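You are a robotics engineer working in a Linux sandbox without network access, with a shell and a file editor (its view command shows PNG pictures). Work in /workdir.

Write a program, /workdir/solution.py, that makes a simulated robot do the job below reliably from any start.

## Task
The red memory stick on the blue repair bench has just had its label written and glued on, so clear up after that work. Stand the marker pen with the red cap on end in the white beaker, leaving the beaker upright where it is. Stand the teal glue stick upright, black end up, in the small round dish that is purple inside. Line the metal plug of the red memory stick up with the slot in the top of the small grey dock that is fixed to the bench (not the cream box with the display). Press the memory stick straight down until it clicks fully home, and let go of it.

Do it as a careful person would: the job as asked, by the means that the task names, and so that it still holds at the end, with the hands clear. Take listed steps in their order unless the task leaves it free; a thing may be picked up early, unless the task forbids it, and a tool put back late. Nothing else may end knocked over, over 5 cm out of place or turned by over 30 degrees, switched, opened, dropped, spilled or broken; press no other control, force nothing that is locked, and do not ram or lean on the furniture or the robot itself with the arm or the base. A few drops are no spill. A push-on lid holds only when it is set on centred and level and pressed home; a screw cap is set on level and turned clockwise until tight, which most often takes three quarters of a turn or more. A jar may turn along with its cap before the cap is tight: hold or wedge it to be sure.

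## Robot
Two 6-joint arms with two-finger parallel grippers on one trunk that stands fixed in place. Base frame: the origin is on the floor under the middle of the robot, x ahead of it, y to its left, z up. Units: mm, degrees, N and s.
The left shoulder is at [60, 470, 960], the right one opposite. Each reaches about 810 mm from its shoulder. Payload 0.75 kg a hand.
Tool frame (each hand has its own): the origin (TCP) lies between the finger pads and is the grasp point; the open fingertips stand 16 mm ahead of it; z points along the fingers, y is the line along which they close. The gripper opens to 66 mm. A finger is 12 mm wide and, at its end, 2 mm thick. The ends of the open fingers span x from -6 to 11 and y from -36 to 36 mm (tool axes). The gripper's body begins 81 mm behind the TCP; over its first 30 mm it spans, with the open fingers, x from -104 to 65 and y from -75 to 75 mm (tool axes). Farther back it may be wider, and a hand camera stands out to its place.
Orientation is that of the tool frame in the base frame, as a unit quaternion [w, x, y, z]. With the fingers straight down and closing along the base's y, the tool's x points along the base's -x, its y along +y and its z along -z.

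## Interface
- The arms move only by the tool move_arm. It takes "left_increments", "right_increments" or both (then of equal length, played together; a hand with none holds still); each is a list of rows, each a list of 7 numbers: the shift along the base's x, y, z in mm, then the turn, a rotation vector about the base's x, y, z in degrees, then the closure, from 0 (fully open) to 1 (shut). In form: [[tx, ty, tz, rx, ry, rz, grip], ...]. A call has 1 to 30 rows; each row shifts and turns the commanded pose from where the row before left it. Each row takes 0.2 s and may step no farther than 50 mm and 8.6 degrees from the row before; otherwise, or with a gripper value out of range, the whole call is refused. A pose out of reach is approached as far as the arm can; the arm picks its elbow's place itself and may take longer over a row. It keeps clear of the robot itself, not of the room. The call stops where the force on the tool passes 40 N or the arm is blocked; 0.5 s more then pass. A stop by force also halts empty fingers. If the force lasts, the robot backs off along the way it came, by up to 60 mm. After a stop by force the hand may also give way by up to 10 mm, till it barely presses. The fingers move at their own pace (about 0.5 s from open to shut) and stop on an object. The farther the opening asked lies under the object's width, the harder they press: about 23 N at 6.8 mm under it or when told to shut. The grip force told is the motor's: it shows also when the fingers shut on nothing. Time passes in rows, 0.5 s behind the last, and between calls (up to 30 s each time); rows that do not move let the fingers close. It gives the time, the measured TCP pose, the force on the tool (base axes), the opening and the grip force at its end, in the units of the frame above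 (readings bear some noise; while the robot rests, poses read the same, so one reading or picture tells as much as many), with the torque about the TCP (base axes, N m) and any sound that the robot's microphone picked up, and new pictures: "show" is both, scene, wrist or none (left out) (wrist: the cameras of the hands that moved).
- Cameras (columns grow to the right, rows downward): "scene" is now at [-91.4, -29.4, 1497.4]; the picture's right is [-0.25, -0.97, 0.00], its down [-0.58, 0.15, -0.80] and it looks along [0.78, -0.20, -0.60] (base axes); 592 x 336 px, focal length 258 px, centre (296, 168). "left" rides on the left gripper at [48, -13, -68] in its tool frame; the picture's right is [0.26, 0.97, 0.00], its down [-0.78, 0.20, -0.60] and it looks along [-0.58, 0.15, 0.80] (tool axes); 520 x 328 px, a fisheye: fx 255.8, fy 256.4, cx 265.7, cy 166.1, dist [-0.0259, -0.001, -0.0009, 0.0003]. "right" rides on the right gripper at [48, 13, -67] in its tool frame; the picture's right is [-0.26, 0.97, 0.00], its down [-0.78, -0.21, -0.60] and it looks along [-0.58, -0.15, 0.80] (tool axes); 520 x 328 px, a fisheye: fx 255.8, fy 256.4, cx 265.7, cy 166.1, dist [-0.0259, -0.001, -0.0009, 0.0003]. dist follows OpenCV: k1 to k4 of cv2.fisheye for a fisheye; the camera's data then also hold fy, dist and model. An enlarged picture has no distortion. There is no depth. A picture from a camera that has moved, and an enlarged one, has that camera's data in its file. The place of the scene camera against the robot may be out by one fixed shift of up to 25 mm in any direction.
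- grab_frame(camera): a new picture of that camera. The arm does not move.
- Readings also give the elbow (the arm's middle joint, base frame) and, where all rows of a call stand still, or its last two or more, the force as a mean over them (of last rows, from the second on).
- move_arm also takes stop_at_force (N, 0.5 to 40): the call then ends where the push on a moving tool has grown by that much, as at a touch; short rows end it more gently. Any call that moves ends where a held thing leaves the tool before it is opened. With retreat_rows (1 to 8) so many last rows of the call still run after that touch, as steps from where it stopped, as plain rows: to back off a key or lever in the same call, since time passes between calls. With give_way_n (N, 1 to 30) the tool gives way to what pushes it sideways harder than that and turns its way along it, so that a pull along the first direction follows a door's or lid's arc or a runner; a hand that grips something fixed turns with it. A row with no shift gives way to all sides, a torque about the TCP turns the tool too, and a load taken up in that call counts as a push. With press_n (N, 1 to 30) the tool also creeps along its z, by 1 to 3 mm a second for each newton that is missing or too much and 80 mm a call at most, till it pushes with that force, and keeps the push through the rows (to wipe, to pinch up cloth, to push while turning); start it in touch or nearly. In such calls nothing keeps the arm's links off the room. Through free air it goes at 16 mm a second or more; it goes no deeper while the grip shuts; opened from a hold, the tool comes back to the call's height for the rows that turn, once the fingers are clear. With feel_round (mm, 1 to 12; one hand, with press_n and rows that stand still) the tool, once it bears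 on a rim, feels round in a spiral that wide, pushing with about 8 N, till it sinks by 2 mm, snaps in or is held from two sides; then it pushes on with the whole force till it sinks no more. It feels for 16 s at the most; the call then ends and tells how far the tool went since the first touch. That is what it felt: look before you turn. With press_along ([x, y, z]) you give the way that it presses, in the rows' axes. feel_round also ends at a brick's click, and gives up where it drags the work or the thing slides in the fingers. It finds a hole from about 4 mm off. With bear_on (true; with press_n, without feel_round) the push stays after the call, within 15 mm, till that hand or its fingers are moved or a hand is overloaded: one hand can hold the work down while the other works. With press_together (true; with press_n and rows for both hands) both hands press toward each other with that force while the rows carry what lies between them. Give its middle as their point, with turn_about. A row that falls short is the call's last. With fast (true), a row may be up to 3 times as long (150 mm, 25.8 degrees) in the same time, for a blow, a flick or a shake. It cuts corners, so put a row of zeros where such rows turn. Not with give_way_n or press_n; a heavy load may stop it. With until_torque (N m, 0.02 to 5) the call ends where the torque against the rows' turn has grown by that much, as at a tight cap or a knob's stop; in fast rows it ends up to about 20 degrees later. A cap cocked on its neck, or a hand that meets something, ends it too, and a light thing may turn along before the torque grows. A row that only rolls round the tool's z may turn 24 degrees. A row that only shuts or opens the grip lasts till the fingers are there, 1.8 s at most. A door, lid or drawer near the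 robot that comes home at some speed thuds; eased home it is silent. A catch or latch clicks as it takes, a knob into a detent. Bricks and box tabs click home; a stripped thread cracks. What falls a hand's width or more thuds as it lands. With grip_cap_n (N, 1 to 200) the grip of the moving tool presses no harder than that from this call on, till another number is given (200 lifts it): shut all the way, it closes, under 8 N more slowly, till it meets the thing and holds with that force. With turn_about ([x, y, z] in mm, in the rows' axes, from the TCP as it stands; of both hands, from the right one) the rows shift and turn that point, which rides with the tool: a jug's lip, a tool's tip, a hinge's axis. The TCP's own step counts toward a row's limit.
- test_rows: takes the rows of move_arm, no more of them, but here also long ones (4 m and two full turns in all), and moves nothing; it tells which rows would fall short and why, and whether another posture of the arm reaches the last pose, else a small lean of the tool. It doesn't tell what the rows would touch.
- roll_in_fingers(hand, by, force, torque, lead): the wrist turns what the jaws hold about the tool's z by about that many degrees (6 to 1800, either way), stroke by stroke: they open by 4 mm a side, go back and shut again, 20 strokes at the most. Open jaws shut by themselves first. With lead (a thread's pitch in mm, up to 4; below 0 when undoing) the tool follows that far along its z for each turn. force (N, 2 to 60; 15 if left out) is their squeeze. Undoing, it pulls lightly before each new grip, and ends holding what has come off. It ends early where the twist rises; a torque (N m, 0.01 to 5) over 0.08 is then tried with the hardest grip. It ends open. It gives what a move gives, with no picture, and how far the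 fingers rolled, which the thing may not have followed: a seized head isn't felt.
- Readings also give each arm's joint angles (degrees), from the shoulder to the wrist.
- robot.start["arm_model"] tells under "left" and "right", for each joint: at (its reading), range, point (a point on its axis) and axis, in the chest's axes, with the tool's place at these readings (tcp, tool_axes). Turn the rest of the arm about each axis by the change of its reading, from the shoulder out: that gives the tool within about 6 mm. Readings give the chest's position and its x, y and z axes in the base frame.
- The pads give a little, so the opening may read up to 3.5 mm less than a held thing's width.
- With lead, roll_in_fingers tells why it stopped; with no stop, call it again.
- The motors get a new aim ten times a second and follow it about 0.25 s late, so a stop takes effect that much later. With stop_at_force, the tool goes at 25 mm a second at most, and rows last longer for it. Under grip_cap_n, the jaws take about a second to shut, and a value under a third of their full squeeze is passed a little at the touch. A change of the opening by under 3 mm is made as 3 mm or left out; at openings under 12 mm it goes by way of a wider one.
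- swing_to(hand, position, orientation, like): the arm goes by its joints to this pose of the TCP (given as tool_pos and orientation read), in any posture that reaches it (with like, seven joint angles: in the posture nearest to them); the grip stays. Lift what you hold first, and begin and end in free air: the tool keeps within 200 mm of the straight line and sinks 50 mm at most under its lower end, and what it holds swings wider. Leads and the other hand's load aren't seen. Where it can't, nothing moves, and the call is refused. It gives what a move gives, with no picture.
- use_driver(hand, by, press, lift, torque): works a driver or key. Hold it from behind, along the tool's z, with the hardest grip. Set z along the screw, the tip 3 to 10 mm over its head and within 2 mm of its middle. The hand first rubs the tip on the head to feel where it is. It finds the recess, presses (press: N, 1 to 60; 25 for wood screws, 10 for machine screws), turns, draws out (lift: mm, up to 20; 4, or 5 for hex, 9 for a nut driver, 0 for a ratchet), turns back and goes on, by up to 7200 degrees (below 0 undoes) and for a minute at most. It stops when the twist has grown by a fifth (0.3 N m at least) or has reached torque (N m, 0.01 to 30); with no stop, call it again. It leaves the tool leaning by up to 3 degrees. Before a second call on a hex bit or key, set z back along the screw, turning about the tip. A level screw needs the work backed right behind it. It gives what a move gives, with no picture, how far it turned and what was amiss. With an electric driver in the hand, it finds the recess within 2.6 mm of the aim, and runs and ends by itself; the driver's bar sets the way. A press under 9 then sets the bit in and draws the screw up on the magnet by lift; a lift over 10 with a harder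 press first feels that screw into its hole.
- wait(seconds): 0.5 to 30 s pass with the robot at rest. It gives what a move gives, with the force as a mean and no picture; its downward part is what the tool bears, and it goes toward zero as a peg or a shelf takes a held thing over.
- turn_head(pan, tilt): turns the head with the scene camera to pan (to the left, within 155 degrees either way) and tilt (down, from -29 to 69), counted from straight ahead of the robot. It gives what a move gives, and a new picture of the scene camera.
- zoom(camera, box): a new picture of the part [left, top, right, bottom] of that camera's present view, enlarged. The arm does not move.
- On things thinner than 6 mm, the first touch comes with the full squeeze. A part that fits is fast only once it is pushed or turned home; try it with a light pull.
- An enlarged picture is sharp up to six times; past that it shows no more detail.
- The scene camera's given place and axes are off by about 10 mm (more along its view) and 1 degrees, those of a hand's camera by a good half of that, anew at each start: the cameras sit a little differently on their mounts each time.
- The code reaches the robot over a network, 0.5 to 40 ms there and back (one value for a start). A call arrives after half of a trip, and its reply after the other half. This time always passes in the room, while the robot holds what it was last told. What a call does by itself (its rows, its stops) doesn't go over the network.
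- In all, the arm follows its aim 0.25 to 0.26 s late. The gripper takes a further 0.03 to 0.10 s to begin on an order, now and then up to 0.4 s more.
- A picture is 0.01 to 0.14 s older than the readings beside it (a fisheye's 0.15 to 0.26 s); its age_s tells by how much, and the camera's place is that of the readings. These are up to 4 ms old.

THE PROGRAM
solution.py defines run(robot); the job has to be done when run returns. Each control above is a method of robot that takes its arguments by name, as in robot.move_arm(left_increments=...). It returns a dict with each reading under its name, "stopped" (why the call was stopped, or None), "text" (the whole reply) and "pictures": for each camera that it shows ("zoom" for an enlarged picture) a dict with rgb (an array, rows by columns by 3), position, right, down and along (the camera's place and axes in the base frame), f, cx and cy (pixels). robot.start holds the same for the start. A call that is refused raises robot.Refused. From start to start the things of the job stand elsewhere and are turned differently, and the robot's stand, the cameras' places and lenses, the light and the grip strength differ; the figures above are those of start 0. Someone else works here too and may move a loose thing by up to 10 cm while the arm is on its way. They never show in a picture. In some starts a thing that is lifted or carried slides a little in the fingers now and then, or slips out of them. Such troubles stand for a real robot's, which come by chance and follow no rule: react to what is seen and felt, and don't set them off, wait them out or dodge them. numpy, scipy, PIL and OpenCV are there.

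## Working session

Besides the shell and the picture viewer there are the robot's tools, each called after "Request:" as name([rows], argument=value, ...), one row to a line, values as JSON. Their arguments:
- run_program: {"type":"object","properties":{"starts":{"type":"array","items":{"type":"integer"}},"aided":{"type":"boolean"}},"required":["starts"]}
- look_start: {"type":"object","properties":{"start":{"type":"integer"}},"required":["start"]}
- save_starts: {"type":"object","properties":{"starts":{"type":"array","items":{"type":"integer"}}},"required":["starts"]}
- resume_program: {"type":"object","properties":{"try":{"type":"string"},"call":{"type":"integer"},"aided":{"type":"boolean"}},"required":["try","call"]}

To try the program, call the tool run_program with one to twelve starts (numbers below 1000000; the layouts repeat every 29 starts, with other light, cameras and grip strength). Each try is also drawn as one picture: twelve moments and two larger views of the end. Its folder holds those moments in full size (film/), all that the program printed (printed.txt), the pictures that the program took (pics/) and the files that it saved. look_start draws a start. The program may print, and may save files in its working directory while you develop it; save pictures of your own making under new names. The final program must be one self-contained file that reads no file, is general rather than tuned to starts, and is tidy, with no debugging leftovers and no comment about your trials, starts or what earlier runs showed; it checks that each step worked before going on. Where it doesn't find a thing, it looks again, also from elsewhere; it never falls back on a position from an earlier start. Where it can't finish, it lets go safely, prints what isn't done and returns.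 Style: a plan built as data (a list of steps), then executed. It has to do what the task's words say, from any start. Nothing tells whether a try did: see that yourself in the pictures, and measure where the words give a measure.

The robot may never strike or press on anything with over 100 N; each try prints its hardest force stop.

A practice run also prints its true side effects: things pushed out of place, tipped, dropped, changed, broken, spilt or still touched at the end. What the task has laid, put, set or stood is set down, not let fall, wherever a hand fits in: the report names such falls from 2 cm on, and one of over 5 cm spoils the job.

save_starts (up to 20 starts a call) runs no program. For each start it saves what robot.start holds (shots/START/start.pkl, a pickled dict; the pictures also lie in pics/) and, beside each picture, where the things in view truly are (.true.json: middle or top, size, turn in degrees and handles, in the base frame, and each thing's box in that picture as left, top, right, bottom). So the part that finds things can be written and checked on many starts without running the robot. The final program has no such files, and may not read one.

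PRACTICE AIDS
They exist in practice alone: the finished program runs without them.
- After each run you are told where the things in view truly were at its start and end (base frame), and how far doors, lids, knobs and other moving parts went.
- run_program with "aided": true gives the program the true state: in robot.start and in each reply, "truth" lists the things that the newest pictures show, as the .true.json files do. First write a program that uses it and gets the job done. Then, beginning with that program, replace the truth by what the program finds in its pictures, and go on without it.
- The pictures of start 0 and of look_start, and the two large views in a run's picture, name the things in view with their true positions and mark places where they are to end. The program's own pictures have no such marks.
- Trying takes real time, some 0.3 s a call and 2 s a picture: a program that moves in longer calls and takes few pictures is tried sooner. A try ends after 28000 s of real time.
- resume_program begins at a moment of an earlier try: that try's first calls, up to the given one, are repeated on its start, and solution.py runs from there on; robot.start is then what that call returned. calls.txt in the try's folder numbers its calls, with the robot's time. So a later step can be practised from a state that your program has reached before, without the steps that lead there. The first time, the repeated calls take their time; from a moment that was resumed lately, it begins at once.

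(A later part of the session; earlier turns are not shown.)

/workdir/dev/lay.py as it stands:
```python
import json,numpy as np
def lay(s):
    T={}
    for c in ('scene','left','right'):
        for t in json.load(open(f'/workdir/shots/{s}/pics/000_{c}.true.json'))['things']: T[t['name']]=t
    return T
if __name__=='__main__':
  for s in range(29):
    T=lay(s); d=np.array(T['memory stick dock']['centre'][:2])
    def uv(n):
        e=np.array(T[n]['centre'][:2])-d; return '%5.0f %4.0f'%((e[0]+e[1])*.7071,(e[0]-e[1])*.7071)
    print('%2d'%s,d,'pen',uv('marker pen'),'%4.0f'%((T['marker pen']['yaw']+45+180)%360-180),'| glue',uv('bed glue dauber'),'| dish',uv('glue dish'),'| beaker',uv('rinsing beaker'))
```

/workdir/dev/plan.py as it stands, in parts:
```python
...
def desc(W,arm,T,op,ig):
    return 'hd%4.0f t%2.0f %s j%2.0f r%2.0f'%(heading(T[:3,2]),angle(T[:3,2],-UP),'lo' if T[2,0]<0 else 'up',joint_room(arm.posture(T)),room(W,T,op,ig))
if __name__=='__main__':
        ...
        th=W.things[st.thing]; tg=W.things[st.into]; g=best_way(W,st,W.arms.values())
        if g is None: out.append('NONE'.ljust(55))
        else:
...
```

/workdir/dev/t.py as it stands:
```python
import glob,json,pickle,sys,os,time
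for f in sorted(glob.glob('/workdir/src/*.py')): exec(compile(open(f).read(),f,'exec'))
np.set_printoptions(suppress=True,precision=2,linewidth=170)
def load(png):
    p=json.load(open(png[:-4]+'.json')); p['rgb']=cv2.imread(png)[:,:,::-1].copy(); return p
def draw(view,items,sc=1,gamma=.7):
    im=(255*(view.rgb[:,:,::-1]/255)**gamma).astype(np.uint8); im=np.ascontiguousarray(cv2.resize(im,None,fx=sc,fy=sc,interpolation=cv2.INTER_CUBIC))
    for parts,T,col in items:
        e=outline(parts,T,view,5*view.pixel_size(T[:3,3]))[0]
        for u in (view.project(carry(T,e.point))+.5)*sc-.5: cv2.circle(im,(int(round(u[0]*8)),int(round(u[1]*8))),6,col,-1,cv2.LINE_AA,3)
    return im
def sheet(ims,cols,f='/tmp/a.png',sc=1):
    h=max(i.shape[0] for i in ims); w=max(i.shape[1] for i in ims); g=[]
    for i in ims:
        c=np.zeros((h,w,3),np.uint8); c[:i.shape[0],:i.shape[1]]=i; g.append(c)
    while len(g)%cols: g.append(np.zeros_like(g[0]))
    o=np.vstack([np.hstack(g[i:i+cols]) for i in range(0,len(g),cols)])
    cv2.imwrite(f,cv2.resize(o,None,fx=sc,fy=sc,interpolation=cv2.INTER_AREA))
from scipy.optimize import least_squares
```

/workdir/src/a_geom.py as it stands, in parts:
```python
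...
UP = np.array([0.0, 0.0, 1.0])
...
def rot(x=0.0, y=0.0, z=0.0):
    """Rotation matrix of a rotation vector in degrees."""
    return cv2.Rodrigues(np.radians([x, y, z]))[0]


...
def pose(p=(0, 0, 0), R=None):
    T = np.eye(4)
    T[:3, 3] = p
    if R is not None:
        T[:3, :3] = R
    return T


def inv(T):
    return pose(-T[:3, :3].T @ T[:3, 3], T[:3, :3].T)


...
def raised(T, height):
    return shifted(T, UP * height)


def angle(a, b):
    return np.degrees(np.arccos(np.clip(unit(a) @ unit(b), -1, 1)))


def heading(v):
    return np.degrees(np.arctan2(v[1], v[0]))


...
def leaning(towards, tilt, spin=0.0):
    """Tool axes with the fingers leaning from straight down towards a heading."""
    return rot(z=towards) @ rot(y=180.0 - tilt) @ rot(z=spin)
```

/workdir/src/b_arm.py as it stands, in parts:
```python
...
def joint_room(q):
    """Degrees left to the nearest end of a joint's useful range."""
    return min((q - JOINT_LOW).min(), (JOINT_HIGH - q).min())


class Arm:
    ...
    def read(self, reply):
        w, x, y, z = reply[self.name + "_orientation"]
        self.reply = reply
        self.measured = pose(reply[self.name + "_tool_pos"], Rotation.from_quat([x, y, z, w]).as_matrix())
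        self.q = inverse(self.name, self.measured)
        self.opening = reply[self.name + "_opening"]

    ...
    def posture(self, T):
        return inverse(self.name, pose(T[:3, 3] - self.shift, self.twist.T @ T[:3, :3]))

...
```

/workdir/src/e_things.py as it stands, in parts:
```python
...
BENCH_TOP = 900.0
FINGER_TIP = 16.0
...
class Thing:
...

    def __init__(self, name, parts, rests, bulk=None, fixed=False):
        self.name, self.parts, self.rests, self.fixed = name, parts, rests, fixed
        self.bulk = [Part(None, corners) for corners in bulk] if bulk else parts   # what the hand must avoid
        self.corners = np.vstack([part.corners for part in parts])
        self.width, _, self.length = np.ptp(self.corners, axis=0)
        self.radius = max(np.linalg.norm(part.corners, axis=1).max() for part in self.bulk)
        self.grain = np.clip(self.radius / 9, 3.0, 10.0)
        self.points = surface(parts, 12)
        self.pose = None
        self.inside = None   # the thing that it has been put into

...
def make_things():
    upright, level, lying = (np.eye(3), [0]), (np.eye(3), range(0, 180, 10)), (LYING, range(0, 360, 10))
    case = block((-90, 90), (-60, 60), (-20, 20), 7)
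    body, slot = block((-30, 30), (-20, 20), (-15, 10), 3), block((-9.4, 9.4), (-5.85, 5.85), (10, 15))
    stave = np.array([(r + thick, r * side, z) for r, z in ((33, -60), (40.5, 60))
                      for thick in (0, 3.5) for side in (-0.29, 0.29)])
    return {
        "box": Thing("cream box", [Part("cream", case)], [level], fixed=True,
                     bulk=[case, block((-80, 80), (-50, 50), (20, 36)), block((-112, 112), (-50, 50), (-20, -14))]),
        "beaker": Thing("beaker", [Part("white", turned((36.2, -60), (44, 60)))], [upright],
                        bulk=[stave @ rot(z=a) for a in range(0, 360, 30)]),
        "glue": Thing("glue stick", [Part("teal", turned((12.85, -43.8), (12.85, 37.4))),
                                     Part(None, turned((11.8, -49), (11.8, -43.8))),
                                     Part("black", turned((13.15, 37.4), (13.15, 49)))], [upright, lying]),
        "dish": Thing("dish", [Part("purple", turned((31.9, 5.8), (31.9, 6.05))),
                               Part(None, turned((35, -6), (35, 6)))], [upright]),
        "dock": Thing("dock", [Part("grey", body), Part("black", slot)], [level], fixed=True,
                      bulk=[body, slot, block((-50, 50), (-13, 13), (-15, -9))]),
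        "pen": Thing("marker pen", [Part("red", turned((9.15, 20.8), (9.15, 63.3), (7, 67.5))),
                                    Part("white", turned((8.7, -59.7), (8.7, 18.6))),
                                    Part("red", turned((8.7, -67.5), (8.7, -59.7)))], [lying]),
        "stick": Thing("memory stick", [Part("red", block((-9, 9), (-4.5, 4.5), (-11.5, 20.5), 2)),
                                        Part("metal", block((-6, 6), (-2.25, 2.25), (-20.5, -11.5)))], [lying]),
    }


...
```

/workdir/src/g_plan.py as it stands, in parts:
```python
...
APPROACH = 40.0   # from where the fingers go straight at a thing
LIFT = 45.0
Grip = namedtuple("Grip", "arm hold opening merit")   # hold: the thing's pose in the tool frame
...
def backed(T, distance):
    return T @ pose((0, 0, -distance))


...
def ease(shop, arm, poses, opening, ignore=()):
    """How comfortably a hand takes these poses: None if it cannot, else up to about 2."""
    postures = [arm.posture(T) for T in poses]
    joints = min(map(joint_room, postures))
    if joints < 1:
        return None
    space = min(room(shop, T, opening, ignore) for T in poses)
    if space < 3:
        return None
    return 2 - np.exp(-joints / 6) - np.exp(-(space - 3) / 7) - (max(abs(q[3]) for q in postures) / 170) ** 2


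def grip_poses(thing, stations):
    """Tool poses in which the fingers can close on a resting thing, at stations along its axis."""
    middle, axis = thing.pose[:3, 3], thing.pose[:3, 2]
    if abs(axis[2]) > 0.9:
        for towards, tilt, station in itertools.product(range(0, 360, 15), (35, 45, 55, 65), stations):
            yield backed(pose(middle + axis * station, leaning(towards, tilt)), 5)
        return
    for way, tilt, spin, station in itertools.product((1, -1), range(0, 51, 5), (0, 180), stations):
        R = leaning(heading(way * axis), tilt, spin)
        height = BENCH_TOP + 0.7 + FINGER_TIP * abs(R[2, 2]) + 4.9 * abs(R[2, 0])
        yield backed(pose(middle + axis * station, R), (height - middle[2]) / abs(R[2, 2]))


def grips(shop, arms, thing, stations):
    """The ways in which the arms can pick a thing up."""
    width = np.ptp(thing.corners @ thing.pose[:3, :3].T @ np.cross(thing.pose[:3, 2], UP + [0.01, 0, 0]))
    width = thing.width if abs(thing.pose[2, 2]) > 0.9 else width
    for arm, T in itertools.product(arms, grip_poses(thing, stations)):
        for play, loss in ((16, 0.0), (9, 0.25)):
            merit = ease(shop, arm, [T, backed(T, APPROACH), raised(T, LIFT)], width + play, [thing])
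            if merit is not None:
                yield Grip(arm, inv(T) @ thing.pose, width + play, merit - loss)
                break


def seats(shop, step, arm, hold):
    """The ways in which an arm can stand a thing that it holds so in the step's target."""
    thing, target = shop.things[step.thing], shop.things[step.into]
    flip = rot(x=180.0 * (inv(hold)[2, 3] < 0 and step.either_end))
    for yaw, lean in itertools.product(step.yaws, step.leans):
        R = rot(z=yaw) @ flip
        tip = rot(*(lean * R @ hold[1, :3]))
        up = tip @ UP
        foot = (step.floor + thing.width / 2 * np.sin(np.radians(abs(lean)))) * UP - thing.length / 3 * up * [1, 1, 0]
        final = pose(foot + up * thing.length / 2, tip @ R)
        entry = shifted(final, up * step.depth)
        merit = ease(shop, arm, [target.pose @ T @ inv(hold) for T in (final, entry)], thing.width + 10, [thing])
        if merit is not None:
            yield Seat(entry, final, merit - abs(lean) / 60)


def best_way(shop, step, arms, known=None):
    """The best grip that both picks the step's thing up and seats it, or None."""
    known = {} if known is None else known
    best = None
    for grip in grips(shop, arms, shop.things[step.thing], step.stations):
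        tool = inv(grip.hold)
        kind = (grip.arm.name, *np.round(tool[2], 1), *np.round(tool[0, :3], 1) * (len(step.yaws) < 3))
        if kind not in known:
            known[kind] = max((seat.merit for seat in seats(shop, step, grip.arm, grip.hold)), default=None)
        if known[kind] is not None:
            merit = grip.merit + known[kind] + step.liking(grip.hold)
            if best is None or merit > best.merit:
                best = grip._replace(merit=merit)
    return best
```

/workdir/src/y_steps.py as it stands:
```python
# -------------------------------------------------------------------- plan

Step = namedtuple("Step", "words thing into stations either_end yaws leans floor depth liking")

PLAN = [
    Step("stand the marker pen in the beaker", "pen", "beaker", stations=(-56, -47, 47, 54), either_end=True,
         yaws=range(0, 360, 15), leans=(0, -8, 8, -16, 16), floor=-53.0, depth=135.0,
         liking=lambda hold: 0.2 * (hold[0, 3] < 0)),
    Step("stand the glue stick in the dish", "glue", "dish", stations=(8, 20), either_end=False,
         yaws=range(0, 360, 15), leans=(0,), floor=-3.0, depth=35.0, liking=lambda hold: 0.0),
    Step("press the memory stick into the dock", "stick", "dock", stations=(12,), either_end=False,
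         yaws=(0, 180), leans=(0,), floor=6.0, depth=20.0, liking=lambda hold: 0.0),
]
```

```bash
cd /workdir && python - <<'E'
s=open('/workdir/src/g_plan.py').read()
a=s.index('def grip_poses'); b=s.index('def seats')
s=s[:a]+'''def grip_poses(thing, stations):
    """Tool poses in which the fingers can close on a resting thing, at stations along its axis.

    Each comes with the angle by which the hand is rolled about a lying thing to gain reach.
    """
    middle, axis = thing.pose[:3, 3], thing.pose[:3, 2]
    if abs(axis[2]) > 0.9:
        for towards, tilt, station in itertools.product(range(0, 360, 15), (35, 45, 55, 65), stations):
            yield backed(pose(middle + axis * station, leaning(towards, tilt)), 5), 0
        return
    rolls = [roll for roll in range(-28, 29, 7) if abs(roll) <= thing.most_roll]
    for way, tilt, spin, roll, station in itertools.product((1, -1), range(0, 51, 5), (0, 180), rolls, stations):
        R = rot(*(roll * axis)) @ leaning(heading(way * axis), tilt, spin)
        height = BENCH_TOP + 0.3 + np.abs(R[2]) @ [4.9, thing.width / 2 + 1.7, FINGER_TIP]
        yield backed(pose(middle + axis * station, R), (height - middle[2]) / abs(R[2, 2])), abs(roll)


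def grips(shop, arms, thing, stations):
    """The ways in which the arms can pick a thing up."""
    for arm, (T, roll) in itertools.product(arms, grip_poses(thing, stations)):
        for play, loss in ((16, 0.0), (9, 0.25)):
            merit = ease(shop, arm, [T, backed(T, APPROACH), raised(T, LIFT)], thing.width + play, [thing])
            if merit is not None:
                yield Grip(arm, inv(T) @ thing.pose, thing.width + play, merit - loss - (roll / thing.most_roll) ** 2)
                break


'''+s[b:]
s=s.replace('''    postures = [arm.posture(T) for T in poses]
    joints = min(map(joint_room, postures))
    if joints < 1:
        return None
''','''    postures = list(itertools.takewhile(lambda q: joint_room(q) > 1, map(arm.posture, poses)))
    if len(postures) < len(poses):
        return None
    joints = min(map(joint_room, postures))
''')
s=s.replace('''        kind = (grip.arm.name, *np.round(tool[2], 1), *np.round(tool[0, :3], 1) * (len(step.yaws) < 3))
''','''        kind = (grip.arm.name, *np.round(tool[2] / [0.05, 0.05, 0.05, 6]), *np.round(tool[0, :3], 1) * (len(step.yaws) < 3))
''')
open('/workdir/src/g_plan.py','w').write(s)
s=open('/workdir/src/e_things.py').read()
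s=s.replace("bulk=None, fixed=False):","bulk=None, fixed=False, most_roll=28):").replace("        self.bulk = [","        self.most_roll = most_roll   # how far a hand that picks it up may be rolled about its axis\n        self.bulk = [")
s=s.replace("(-20.5, -11.5)))], [lying]),","(-20.5, -11.5)))], [lying],\n                       most_roll=14),")
open('/workdir/src/e_things.py','w').write(s)
s=open('/workdir/src/y_steps.py').read()
s=s.replace("depth=20.0, liking=lambda hold: 0.0","depth=20.0, liking=lambda hold: 3.0 * (hold[0, 3] > 0)")
open('/workdir/src/y_steps.py','w').write(s)
s=open('/workdir/dev/plan.py').read()
s=s.replace("return 'hd%4.0f t%2.0f %s j%2.0f r%2.0f'%(heading(T[:3,2]),angle(T[:3,2],-UP),","return 'hd%4.0f t%2.0f/%2.0f %s j%2.0f r%2.0f'%(heading(T[:3,2]),angle(T[:3,2],-UP),np.degrees(np.arcsin(abs(T[2,1]))),").replace("if g is None: out","if st.thing=='glue' and g: pass\n        elif g is None: out")
open('/workdir/dev/plan.py','w').write(s)
E
timeout 550 python dev/plan.py
```

```text
 0 r 3.5 hd -29 t36/ 7 lo j16 r23>hd   8 t55/ 0 up j21 r11 l 0 | l 6.0 hd-120 t26/ 7 up j27 r21>hd -52 t65/ 0 lo j15 r19 l 0 10.4
 1 r 3.3 hd  90 t36/ 7 lo j20 r12>hd   7 t55/ 0 up j27 r 9 l 0 | l 6.1 hd-135 t20/ 0 up j34 r28>hd -45 t70/ 0 lo j16 r18 l 0 6.8
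 2 r 3.3 hd -21 t36/ 7 lo j16 r12>hd   8 t55/ 0 up j25 r11 l 0 | l 6.0 hd-120 t26/ 7 up j27 r21>hd -52 t65/ 0 lo j15 r19 l 0 9.8
 3 r 2.9 hd -12 t20/14 lo j19 r28>hd  46 t59/ 0 up j19 r10 l16 | l 6.0 hd-120 t26/ 7 up j27 r21>hd -52 t65/ 0 lo j15 r19 l 0 10.2
 4 r 3.5 hd -35 t36/ 7 lo j19 r22>hd   8 t55/ 0 up j25 r 9 l 0 | l 5.9 hd-123 t31/ 7 up j26 r11>hd -52 t60/ 0 lo j12 r19 l 0 10.7
 5 r 2.7 hd  -4 t36/21 up j21 r18>hd  24 t60/ 0 lo j12 r11 l 0 | l 4.8 hd-108 t28/14 up j30 r 5>hd -59 t65/ 0 lo j27 r19 l 0 6.8
 6 r 2.2 hd  79 t34/28 lo j16 r18>hd  13 t62/ 0 up j14 r11 l 8 | l 6.1 hd-120 t26/ 7 up j36 r20>hd -52 t65/ 0 lo j23 r19 l 0 5.1
 7 r 2.8 hd   1 t32/21 lo j20 r21>hd  39 t65/ 0 up j16 r 8 l 0 | l 5.7 hd-123 t31/ 7 up j24 r 7>hd -52 t60/ 0 lo j18 r19 l 0 7.7
 8 r 3.4 hd  47 t36/ 7 up j25 r19>hd  22 t55/ 0 lo j17 r10 l 0 | l 5.0 hd-108 t28/14 up j18 r 8>hd -59 t65/ 0 lo j26 r19 l 0 3.7
 9 r 3.5 hd -29 t36/ 7 lo j20 r21>hd  53 t55/ 0 up j27 r 9 l 0 | l 6.0 hd-120 t26/ 7 up j27 r21>hd -52 t65/ 0 lo j15 r19 l 0 10.6
10 r 2.2 hd  -6 t40/28 lo j14 r14>hd  47 t60/ 0 up j20 r 9 l 0 | l 5.4 hd-112 t33/14 up j29 r14>hd -59 t60/ 0 lo j26 r20 l 0 5.7
11 r 3.6 hd -24 t35/ 0 lo j28 r25>hd  45 t55/ 0 up j29 r11 l 0 | l 5.5 hd-108 t28/14 up j20 r24>hd -59 t65/ 0 lo j20 r19 l 0 9.8
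12 r 3.6 hd -17 t30/ 0 lo j31 r27>hd  -0 t60/ 0 up j23 r 9 l 0 | l 6.0 hd-120 t26/ 7 up j27 r21>hd -52 t65/ 0 lo j15 r19 l 0 10.3
13 r 3.5 hd -16 t36/ 7 lo j23 r19>hd   8 t55/ 0 up j23 r 9 l 0 | l 6.0 hd-120 t26/ 7 up j27 r21>hd -52 t65/ 0 lo j15 r19 l 0 10.4
14 r 3.2 hd -26 t37/14 lo j15 r19>hd   1 t55/ 0 up j30 r10 l 0 | l 5.1 hd-116 t37/14 up j29 r 6>hd -59 t55/ 0 lo j21 r20 l 0 9.2
15 r 3.5 hd 121 t31/ 7 lo j20 r26>hd   7 t60/ 0 up j19 r 9 l 0 | l 5.7 hd-123 t31/ 7 up j26 r 8>hd -52 t60/ 0 lo j12 r19 l 0 13.0
16 r 3.0 hd  72 t33/14 lo j35 r 9>hd  44 t60/ 0 up j25 r 9 l 0 | l 5.8 hd-123 t31/ 7 up j26 r 9>hd -52 t60/ 0 lo j12 r19 l 0 8.3
17 r 2.9 hd 106 t40/21 lo j17 r16>hd   6 t55/ 0 up j25 r11 l 0 | l 5.5 hd-123 t31/ 7 up j26 r 6>hd -52 t60/ 0 lo j12 r19 l 0 9.4
18 r 3.7 hd -27 t40/ 0 lo j24 r22>hd  45 t50/ 0 up j29 r12 l 0 | l 6.0 hd-120 t26/ 7 up j27 r21>hd -52 t65/ 0 lo j15 r19 l 0 11.2
19 r 3.3 hd -39 t37/14 lo j15 r20>hd  46 t55/ 0 up j27 r12 l 0 | NONE                                                    11.0
20 r 3.4 hd -36 t31/ 7 lo j17 r26>hd  38 t60/ 0 up j20 r 8 l 0 | l 6.0 hd-120 t26/ 7 up j27 r20>hd -52 t65/ 0 lo j15 r19 l 0 10.3
21 r 1.7 hd  63 t31/28 lo j23 r15>hd  43 t67/ 0 up j13 r 6 l 8 | l 6.2 hd-120 t26/ 7 up j25 r21>hd -52 t65/ 0 lo j19 r19 l 0 5.5
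22 r 3.6 hd  91 t26/ 7 lo j33 r26>hd  67 t57/ 0 up j25 r12 l 8 | l 6.1 hd-135 t20/ 0 up j52 r28>hd -45 t70/ 0 lo j16 r18 l 0 15.9
23 r 3.6 hd -22 t35/ 0 lo j18 r25>hd  45 t55/ 0 up j26 r 9 l 0 | l 6.0 hd-120 t26/ 7 up j27 r21>hd -52 t65/ 0 lo j15 r19 l 0 8.9
24 r 3.2 hd -24 t28/14 lo j17 r25>hd  46 t57/ 0 up j20 r13 l 8 | l 6.0 hd-120 t26/ 7 up j27 r21>hd -52 t65/ 0 lo j15 r19 l 0 13.9
25 r 3.7 hd -12 t35/ 0 lo j31 r25>hd  45 t55/ 0 up j27 r11 l 0 | l 6.0 hd-120 t26/ 7 up j27 r21>hd -52 t65/ 0 lo j15 r19 l 0 12.5
26 r 2.9 hd  48 t40/21 lo j20 r15>hd   6 t55/ 0 up j22 r11 l 0 | l 5.5 hd-108 t28/14 up j20 r24>hd -59 t65/ 0 lo j20 r19 l 0 6.6
27 r 2.4 hd   3 t40/28 lo j16 r14>hd  17 t60/ 0 up j19 r11 l 0 | l 6.2 hd-135 t20/ 0 up j32 r28>hd -45 t70/ 0 lo j21 r18 l 0 10.3
28 r 3.3 hd 112 t31/ 7 lo j21 r26>hd  37 t60/ 0 up j17 r 8 l 0 | l 6.0 hd-120 t26/ 7 up j27 r21>hd -52 t65/ 0 lo j15 r19 l 0 13.0
```

```bash
cd /workdir && ls && ls src dev && wc -l src/*.py && cat src/a_geom.py src/b_arm.py
```

```text
dev
mont.py
pics
runs
shots
solution.py
src
start0
dev:
bias.py
box.py
col.py
e1.py
e2.py
e3.py
e4.py
e5.py
e6.py
e7.py
e8.py
fing.py
lay.py
lib.py
mk.sh
old_b_arm.py
old_c_shape.py
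old_d_view.py
plan.py
plt.py
shape.py
shape2.py
shape3.py
t.py
wide.py

src:
a_geom.py
b_arm.py
c_shape.py
d_view.py
e_things.py
f_look.py
g_plan.py
y_steps.py
   81 src/a_geom.py
  143 src/b_arm.py
   77 src/c_shape.py
  203 src/d_view.py
   88 src/e_things.py
  200 src/f_look.py
   92 src/g_plan.py
   13 src/y_steps.py
  897 total
import itertools
from collections import namedtuple
from functools import lru_cache

import cv2
import numpy as np
from scipy.ndimage import gaussian_filter1d
from scipy.spatial import ConvexHull
from scipy.spatial.transform import Rotation

# ---------------------------------------------------------------- geometry

UP = np.array([0.0, 0.0, 1.0])


def unit(v):
    v = np.asarray(v, float)
    return v / (np.linalg.norm(v, axis=-1, keepdims=True) + 1e-12)


def rot(x=0.0, y=0.0, z=0.0):
    """Rotation matrix of a rotation vector in degrees."""
    return cv2.Rodrigues(np.radians([x, y, z]))[0]


def rotvec(R):
    return np.degrees(Rotation.from_matrix(R).as_rotvec())


def pose(p=(0, 0, 0), R=None):
    T = np.eye(4)
    T[:3, 3] = p
    if R is not None:
        T[:3, :3] = R
    return T


def inv(T):
    return pose(-T[:3, :3].T @ T[:3, 3], T[:3, :3].T)


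def carry(T, points):
    return np.asarray(points, float) @ T[:3, :3].T + T[:3, 3]


def shifted(T, by):
    return pose(by) @ T


def raised(T, height):
    return shifted(T, UP * height)


def angle(a, b):
    return np.degrees(np.arccos(np.clip(unit(a) @ unit(b), -1, 1)))


def heading(v):
    return np.degrees(np.arctan2(v[1], v[0]))


def turn_onto(a, b):
    """The smallest rotation that takes direction a to direction b."""
    return rot(*(unit(np.cross(a, b)) * angle(a, b)))


def gap(A, B):
    """Distance and angle between two poses."""
    return np.linalg.norm(A[:3, 3] - B[:3, 3]), np.linalg.norm(rotvec(A[:3, :3] @ B[:3, :3].T))


def between(A, B, s):
    turn = rotvec(B[:3, :3] @ A[:3, :3].T)
    return pose(A[:3, 3] + s * (B[:3, 3] - A[:3, 3]), rot(*(s * turn)) @ A[:3, :3])


def leaning(towards, tilt, spin=0.0):
    """Tool axes with the fingers leaning from straight down towards a heading."""
    return rot(z=towards) @ rot(y=180.0 - tilt) @ rot(z=spin)


# -------------------------------------------------------------------- arms

SIDE = {"left": 1, "right": -1}
UPPER_ARM, FOREARM, HAND_LENGTH, ARM_OFFSET = 305.9, 300.0, 200.0, 11.2
JOINT_LOW = np.array([-120.0, -95.0, 24.0, -165.0, 9.0, -168.0])
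JOINT_HIGH = np.array([120.0, 66.0, 165.0, 165.0, 121.0, 168.0])
PLAY = np.array([0.2, 1.8, 0.6, 0.1, 0.35, 0.1])   # dead band of each joint's friction
FULL_OPENING = 66.0


class Trouble(Exception):
    """A step did not work out; it may be tried again."""


def shoulder(hand):
    return np.array([60.0, 470.0 * SIDE[hand], 960.0])


def elbow(hand, q):
    link = rot(z=-SIDE[hand] * q[0]) @ rot(y=q[1] + ARM_OFFSET)
    return shoulder(hand) + UPPER_ARM * link[:, 2]


def forward(hand, q):
    s = SIDE[hand]
    fore = rot(z=-s * q[0]) @ rot(y=q[1] + q[2])
    R = fore @ rot(z=-s * q[3]) @ rot(y=q[4]) @ rot(z=-s * q[5])
    return pose(elbow(hand, q) + FOREARM * fore[:, 2] + HAND_LENGTH * R[:, 2], R)


def inverse(hand, T):
    """Joint angles for a tool pose, elbow up; the arm is straight where it is too far."""
    s = SIDE[hand]
    w = T[:3, 3] - HAND_LENGTH * T[:3, 2] - shoulder(hand)
    cosine = (w @ w - UPPER_ARM ** 2 - FOREARM ** 2) / (2 * UPPER_ARM * FOREARM)
    bend = np.arccos(np.clip(cosine, -1, 1))
    lift = np.degrees(np.arctan2(np.hypot(w[0], w[1]), w[2])
                      - np.arctan2(FOREARM * np.sin(bend), UPPER_ARM + FOREARM * np.cos(bend)))
    bend = np.degrees(bend)
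    M = (rot(z=heading(w)) @ rot(y=lift + bend)).T @ T[:3, :3]
    return np.array([-s * heading(w), lift - ARM_OFFSET, bend + ARM_OFFSET, -s * heading(M[:, 2]),
                     angle(M[:, 2], UP), -s * heading((-M[2, 0], M[2, 1]))])


def joint_room(q):
    """Degrees left to the nearest end of a joint's useful range."""
    return min((q - JOINT_LOW).min(), (JOINT_HIGH - q).min())


class Arm:
    """One arm. Its pose is the motors' reading, corrected by what the hand camera has seen."""

    def __init__(self, robot, name):
        self.robot, self.name = robot, name
        self.shift, self.twist = np.zeros(3), np.eye(3)
        self.mount = None                 # correction of the camera's place on the hand
        self.held, self.hold = None, None   # the thing in the fingers and its pose in the tool frame
        self.read(robot.start)
        self.camera = inv(self.measured) @ camera_pose(robot.start["pictures"][name])
        self.parked = np.r_[min(self.q[0], 20.0), self.q[1:]]
        self.grip = 1.0 - self.opening / FULL_OPENING
        self.anchor()

    def anchor(self):
        self.command = self.q.copy()
        self.lag = -PLAY / 2

    def read(self, reply):
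        w, x, y, z = reply[self.name + "_orientation"]
        self.reply = reply
        self.measured = pose(reply[self.name + "_tool_pos"], Rotation.from_quat([x, y, z, w]).as_matrix())
        self.q = inverse(self.name, self.measured)
        self.opening = reply[self.name + "_opening"]

    @property
    def pose(self):
        return self.corrected(self.measured)

    def corrected(self, T):
        return pose(T[:3, 3] + self.shift, self.twist @ T[:3, :3])

    def posture(self, T):
        return inverse(self.name, pose(T[:3, 3] - self.shift, self.twist.T @ T[:3, :3]))

    def truly_at(self, T):
        self.shift, self.twist = T[:3, 3] - self.measured[:3, 3], T[:3, :3] @ self.measured[:3, :3].T

    def send(self, commands, **options):
        """Plays joint commands, one to a row, cut up where a row would be too long."""
        rows, last = [], forward(self.name, self.command)
        for q in commands:
            T = forward(self.name, q)
            step = np.r_[T[:3, 3] - last[:3, 3], rotvec(T[:3, :3] @ last[:3, :3].T)]
            n = 1 + int(max(np.linalg.norm(step[:3]) / 48, np.linalg.norm(step[3:]) / 8.4))
            rows += [[*map(float, step / n), float(np.clip(self.grip, 0, 1))]] * n
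            last = T
        self.command = np.array(commands[-1])
        for i in range(0, len(rows), 30):
            self.read(self.robot.move_arm(**{self.name + "_increments": rows[i:i + 30]}, **options))
            if self.reply["stopped"]:
                self.anchor()
                raise Trouble(f"the {self.name} arm was stopped: {self.reply['stopped']}")

    def follow(self, path, free=True):
        """Moves through joint postures. In free air it learns how far the joints lag."""
        start, at, command, commands = self.q, self.q, self.command, []
        for q in path:
            ahead, back = q - self.lag, q - self.lag - PLAY
            command = np.where(q - at > 0.02, ahead, np.where(q - at < -0.02, back, np.clip(command, back, ahead)))
            commands.append(command)
            at = q
        self.send(commands + commands[-1:] * 2)
        if free:
            lag, moved = self.q - self.command, np.abs(self.q - start) > 0.06
            self.lag = np.where(moved & (command == ahead), lag,
                                np.where(moved & (command == back), lag - PLAY, np.clip(self.lag, lag - PLAY, lag)))

    def line(self, T, step=12.0, free=True):
        """Moves the tool straight to a pose."""
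        distance, turn = gap(self.pose, T)
        n = 1 + int(max(distance / step, turn / 4))
        self.follow([self.posture(between(self.pose, T, i / n)) for i in range(1, n + 1)], free)

    def settle(self, T, within=1.0, tries=4):
        for _ in range(tries):
            self.line(T)
            if gap(self.pose, T)[0] < within:
                break

    def set_opening(self, opening):
        self.grip = 1.0 - opening / FULL_OPENING
        self.send([self.command] * 3)


def by_joints(*postures):
    """The postures along a way that leads evenly through the ones given."""
    path = []
    for a, b in zip(postures, postures[1:]):
        n = 1 + int(np.abs((b - a) / [3, 3, 4, 6, 5, 6]).max())
        path += [a + (b - a) * i / n for i in range(1, n + 1)]
    return path
```

```bash
cd /workdir && cat src/c_shape.py src/d_view.py
```

```text
# ------------------------------------------------------------------ shapes


def block(x, y, z, chamfer=0.0):
    """Corners of a box given by its ranges, with its edges chamfered."""
    corners = np.array(list(itertools.product(x, y, z)), float)
    if not chamfer:
        return corners
    inward = -np.sign(corners - corners.mean(0)) * chamfer
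    return np.vstack([corners + inward * (1 - np.eye(3)[k]) for k in range(3)])


def turned(*profile, sides=32):
    """Corners of a body of revolution about z, from (radius, height) pairs."""
    a = np.arange(sides) * 2 * np.pi / sides
    return np.vstack([np.c_[r * np.cos(a), r * np.sin(a), np.full(sides, z)] for r, z in profile])


Edges = namedtuple("Edges", "point direction outward rim part ends share")


class Part:
    """A convex piece of a thing, of one colour."""

    def __init__(self, colour, corners, creases=True):
        self.colour, self.corners = colour, corners
        hull = ConvexHull(corners)
        self.planes = np.unique(hull.equations.round(5), axis=0)
        normals, ends, faces = hull.equations[:, :3], [], []
        for f, (triangle, neighbours) in enumerate(zip(hull.simplices, hull.neighbors)):
            for k, g in enumerate(neighbours):
                if g > f and normals[f] @ normals[g] < 0.9999:
                    ends.append(np.delete(triangle, k))
                    faces.append(normals[[f, g]])
        self.ends, self.faces = np.array(ends), np.array(faces)
        self.sharp = creases & ((self.faces[:, 0] * self.faces[:, 1]).sum(1) < 0.85)

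    def moved(self, T):
        return Part(self.colour, carry(T, self.corners))

    def depth(self, points):
        """Distance of points from the part, never too large; negative inside."""
        return (points @ self.planes[:, :3].T + self.planes[:, 3]).max(-1)

    def hides(self, points, eye, margin=-0.15):
        start = points @ self.planes[:, :3].T + self.planes[:, 3] - margin
        rate = (eye - points) @ self.planes[:, :3].T + 1e-9
        crossing = -start / rate
        return np.where(rate < 0, crossing, 0).max(1).clip(0) < np.where(rate > 0, crossing, 1).min(1)

    def edges(self, eye, spacing, number):
        """Evenly spaced points on the rim and the creases as seen from the eye."""
        a, b = self.corners[self.ends[:, 0]], self.corners[self.ends[:, 1]]
        front = np.einsum("efk,ek->ef", self.faces, eye - a) > 0
        rim = front[:, 0] != front[:, 1]
        across = np.cross(b - a, unit(eye - a))
        length = np.linalg.norm(across, axis=1) * (rim | self.sharp & front[:, 0]) + 1e-9
        stations = np.arange(spacing / 2, length.sum(), spacing)
        k = np.searchsorted(length.cumsum(), stations)
        share = ((length.cumsum()[k] - stations) / length[k])[:, None]
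        outward = unit(across) * np.sign((across * (a - self.corners.mean(0))).sum(1))[:, None]
        return Edges(a[k] + share * (b - a)[k], unit(b - a)[k], outward[k], rim[k],
                     np.full(len(k), number), self.ends[k], share)


def surface(parts, spacing):
    """Points spread over the surfaces of parts."""
    points = []
    for part in parts:
        for a, b, c in part.corners[ConvexHull(part.corners).simplices]:
            n = 1 + int(np.linalg.norm([a - b, b - c, c - a], axis=1).max() / spacing)
            points += [a + (b - a) * i / n + (c - a) * j / n for i in range(n + 1) for j in range(n + 1 - i)]
    corners = np.vstack([part.corners for part in parts])
    _, first = np.unique(np.round(np.array(points) / spacing), axis=0, return_index=True)
    return np.vstack([corners, np.array(points)[first]])


# ------------------------------------------------------------------ seeing

# Ranges of log(red / green), log(blue / green) and log(green), each taken against the bench top.
ANY = (-9, 9)
COLOURS = {
    "bench": [((-0.14, 0.12), (-0.07, 0.07), (-0.6, 0.5))],
    "red": [((0.85, 9), ANY, ANY)],
    "teal": [((-9, -0.25), (-0.1, 0.3), (-1.8, 0.4))],
    "purple": [((0.15, 0.85), (0.17, 9), (-1.7, 9))],
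    "white": [((0.15, 0.48), (-0.15, 0.06), (-0.3, 9))],
    "cream": [((0.18, 0.55), (-0.42, -0.125), (-1.0, 9))],
    "grey": [((0.13, 0.45), (-0.15, 0.08), (-1.4, 0.3)), ((-0.14, 0.45), (-0.17, 0.12), (-2.0, -0.75))],
    "metal": [((0.1, 0.6), (-0.25, 0.1), ANY)],
    "black": [(ANY, ANY, (-9, -0.85))],
}
COLOUR_BLUR = np.array([0.1, 0.05, 0.25], np.float32)


class View:
    """A picture with the place and the lens of its camera."""

    def __init__(self, picture, camera=None):
        self.camera = camera_pose(picture) if camera is None else camera
        self.rgb = np.asarray(picture["rgb"], np.float32)
        self.size = np.array(self.rgb.shape[1::-1])
        self.focal = np.array([picture["f"], picture.get("fy", picture["f"])])
        self.centre = np.array([picture["cx"], picture["cy"]]) - 0.5
        self.dist = picture["dist"] if picture.get("model") == "fisheye" else None
        blurred = cv2.GaussianBlur(self.rgb, (0, 0), 0.8)
        self.smooth = np.sqrt(blurred + 10)
        hues = np.log(blurred + 4) @ np.array([[1, 0, 0], [-1, -1, 1], [0, 1, 0]], np.float32)
        bluish = ((hues > [-0.55, -0.05, 3.9]) & (hues < [-0.15, 0.2, 9])).all(-1)
        self.hues = hues - (np.median(hues[bluish], 0) if bluish.mean() > 0.02 else np.float32([-0.3, 0.06, 4.7]))
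        self.masks = {}

    @property
    def eye(self):
        return self.camera[:3, 3]

    def mask(self, colour):
        """How well each pixel has this colour, from 0 to 1."""
        if colour not in self.masks:
            within = [np.minimum(self.hues - low, high - self.hues) / COLOUR_BLUR
                      for low, high in np.float32(COLOURS[colour]).swapaxes(1, 2)]
            self.masks[colour] = np.clip(np.array(within) + 0.5, 0, 1).prod(-1).max(0)
        return self.masks[colour]

    def bent(self, theta):
        return theta * np.polyval([*self.dist[::-1], 1], theta ** 2)

    def project(self, points):
        c = (np.asarray(points) - self.eye) @ self.camera[:3, :3]
        if self.dist is None:
            return self.centre + self.focal * c[..., :2] / np.maximum(c[..., 2:], 1e-3)
        r = np.hypot(c[..., :1], c[..., 1:2]) + 1e-9
        return self.centre + self.focal * c[..., :2] / r * self.bent(np.arctan2(r, c[..., 2:]))

    def inside(self, pixels, margin=0):
        return ((pixels >= margin) & (pixels <= self.size - 1 - margin)).all(-1)

    def pixel_size(self, point):
        return np.linalg.norm(point - self.eye) / self.focal[0]


def camera_pose(picture):
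    axes = np.c_[picture["right"], picture["down"], picture["along"]]
    return pose(picture["position"], Rotation.from_matrix(axes).as_matrix())


def sample(image, pixels):
    """The picture's values at an array of pixel positions with two or more axes."""
    at = np.clip(pixels, -1, 9999).astype(np.float32).reshape(len(pixels), -1, 2)
    values = cv2.remap(image, at, None, cv2.INTER_LINEAR, borderMode=cv2.BORDER_REPLICATE)
    return values.reshape(pixels.shape[:-1] + image.shape[2:])


def outline(parts, T, view, spacing, blockers=()):
    """The edges of a thing that nothing hides from a view, in the thing's frame."""
    eye, found = carry(inv(T), view.eye), []
    for number, part in enumerate(parts):
        edges = part.edges(eye, spacing, number)
        keep = np.ones(len(edges.point), bool)
        for other in parts:
            if other is not part:
                keep &= ~other.hides(edges.point, eye)
        found.append([column[keep] for column in edges])
    edges = Edges(*map(np.concatenate, zip(*found)))
    keep = np.ones(len(edges.point), bool)
    for other, place in blockers:
        keep &= ~other.hides(carry(inv(place) @ T, edges.point), carry(inv(place), view.eye), 0.5)
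    return Edges(*[column[keep] for column in edges]), len(keep)


def contrast(parts, T, view, width, shifts=np.zeros((1, 3)), blockers=()):
    """How well the thing's colours end at its outline, from 0 to 1, for each shift of its pose.

    Whatever is hidden or outside the picture is left out, as long as a third of the outline remains.
    """
    edges, whole = outline(parts, T, view, max(1.5 * width, 3.0), blockers)
    total, count = np.zeros(len(shifts)), np.zeros(len(shifts))
    for number, part in enumerate(parts):
        own = edges.rim & (edges.part == number)
        if part.colour and own.any():
            point, outward = edges.point[own], edges.outward[own]
            inward = min(width, 0.4 * np.ptp(part.corners, axis=0).min()) if part.colour != "purple" else width
            inner, outer = (view.project(carry(T, point + by * outward) + shifts[:, None]) for by in (-inward, width))
            seen = view.inside(inner) & view.inside(outer)
            mask = view.mask(part.colour)
            total += (seen * sample(mask, inner) * (1 - 0.8 * sample(mask, outer))).sum(1)
            count += seen.sum(1)
    visible = count / max(count.max(), 1) * len(edges.point) / max(whole, 1)
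    return total / np.maximum(count, 1) * np.minimum(1, 3 * visible)


def match(parts, T, view, edges, reach, by_colour):
    """For each edge point, the nearest strong step across the edge: normal, offset, weight."""
    pixels = view.project(carry(T, edges.point))
    normals = unit(view.project(carry(T, edges.point + 0.1 * edges.direction)) - pixels)[:, ::-1] * [1, -1]
    normals *= np.sign(((view.project(carry(T, edges.point + 0.1 * edges.outward)) - pixels) * normals).sum(1))[:, None]
    along = np.arange(-reach - 1, reach + 2)[:, None, None] * normals[:, None, None]
    aside = np.array([-1.5, 0, 1.5])[:, None] * (normals[:, None, None, ::-1] * [1, -1])
    at = pixels[:, None, None] + along + aside
    if by_colour:
        strength = np.zeros((len(at), 2 * reach + 1))
        for number, part in enumerate(parts):
            own = edges.rim & (edges.part == number)
            if part.colour and own.any():
                profile = gaussian_filter1d(sample(view.mask(part.colour), at[own]).mean(2), 1 + reach / 12)
                strength[own] = (profile[:, :-2] - profile[:, 2:]).clip(0) * (3 + reach / 4)
    else:
        profile = sample(view.smooth, at).mean(2)
        strength = np.linalg.norm(profile[:, 2:] - profile[:, :-2], axis=-1)
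    before, here, after = strength[:, :-2], strength[:, 1:-1], strength[:, 2:]
    offsets = np.arange(1 - reach, reach)
    merit = ((here >= before) & (here > after)) * np.tanh(here / 1.2) * np.exp(-(offsets / (0.7 * reach)) ** 2)
    best = np.arange(len(at)), merit.argmax(1)
    fine = 0.5 * (before - after)[best] / np.minimum((before - 2 * here + after)[best], -1e-6)
    weight = np.tanh(np.maximum(here[best] - 0.12, 0) / 0.5) * (merit[best] > 0) * view.inside(pixels, 3)
    return normals, offsets[best[1]] + fine.clip(-0.5, 0.5), weight


def varied(T, change):
    """A pose shifted by change[:3] and turned about its origin by change[3:]."""
    return pose(T[:3, 3] + change[:3], rot(*change[3:]) @ T[:3, :3])


def fit(parts, T, view, spread, slack, blockers=()):
    """Refines a thing's pose, first on the borders of its colours and then on all of its edges.

    spread holds the six deviations (mm, degrees) by which the pose may stray from the given one;
    slack is how far in mm the edges may lie from where they are first sought.
    """
    expected, spread = T, np.array(spread, float)
    for by_colour, shrink in [(True, s) for s in (1, 1, 0.7, 0.5, 0.35)] + [(False, s) for s in (0.3, 0.2, 0, 0, 0)]:
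        pixel = view.pixel_size(T[:3, 3])
        edges, _ = outline(parts, T, view, 4 * pixel, blockers)
        if len(edges.point) < 8:
            break
        reach = int(np.clip(shrink * slack / pixel, 3, 48))
        normals, offset, weight = match(parts, T, view, edges, reach, by_colour)
        pixels = view.project(carry(T, edges.point))
        slopes = np.stack([((view.project(carry(varied(T, 0.01 * e), edges.point)) - pixels) * normals).sum(1)
                           for e in np.eye(6)], 1) / 0.01
        stray = np.r_[T[:3, 3] - expected[:3, 3], rotvec(T[:3, :3] @ expected[:3, :3].T)]
        change, left = np.zeros(6), 0.5 * offset
        for _ in range(3):
            trust = np.sqrt(weight / (1 + (left / (0.2 * reach)) ** 2)) / (0.5 * reach)
            change = np.linalg.lstsq(np.vstack([slopes * trust[:, None], np.diag(1 / spread)]),
                                     np.r_[offset * trust, -stray / spread], rcond=None)[0]
            left = offset - slopes @ change
        T = varied(T, change)
    return T


def likeness(parts, T, view, blockers=()):
    """How well a thing in this pose agrees with the picture, in colours and edges, from 0 to 1."""
    pixel = view.pixel_size(T[:3, 3])
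    edges, _ = outline(parts, T, view, 4 * pixel, blockers)
    if len(edges.point) < 8:
        return 0.0
    _, offset, weight = match(parts, T, view, edges, 4, False)
    seen = view.inside(view.project(carry(T, edges.point)), 3) & edges.rim
    sharp = (weight * np.exp(-(offset / 2) ** 2))[seen].sum() / max(seen.sum(), edges.rim.sum() / 3, 1)
    return float(np.sqrt(sharp * contrast(parts, T, view, max(1.5, 2.5 * pixel), blockers=blockers)[0]))


def search(parts, poses, view, radius, width, blockers=(), keep=4):
    """The best few of the poses given, each shifted over the bench by up to radius."""
    steps = np.arange(-radius, radius + 0.1, 0.7 * width)
    shifts = np.array([(x, y, 0) for x in steps for y in steps if np.hypot(x, y) <= radius + width])
    found = []
    for T in poses:
        near = shifts[view.inside(view.project(T[:3, 3] + shifts), -20)]
        if len(near):
            scores = contrast(parts, T, view, width, near, blockers)
            found.append((scores.max(), shifted(T, near[scores.argmax()])))
    best = []
    for score, T in sorted(found, key=lambda item: -item[0]):
        if score > 0.15 and len(best) < keep and all(np.max(np.divide(gap(T, B), [4 * width, 25])) > 1 for B in best):
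            best.append(T)
    return best
```

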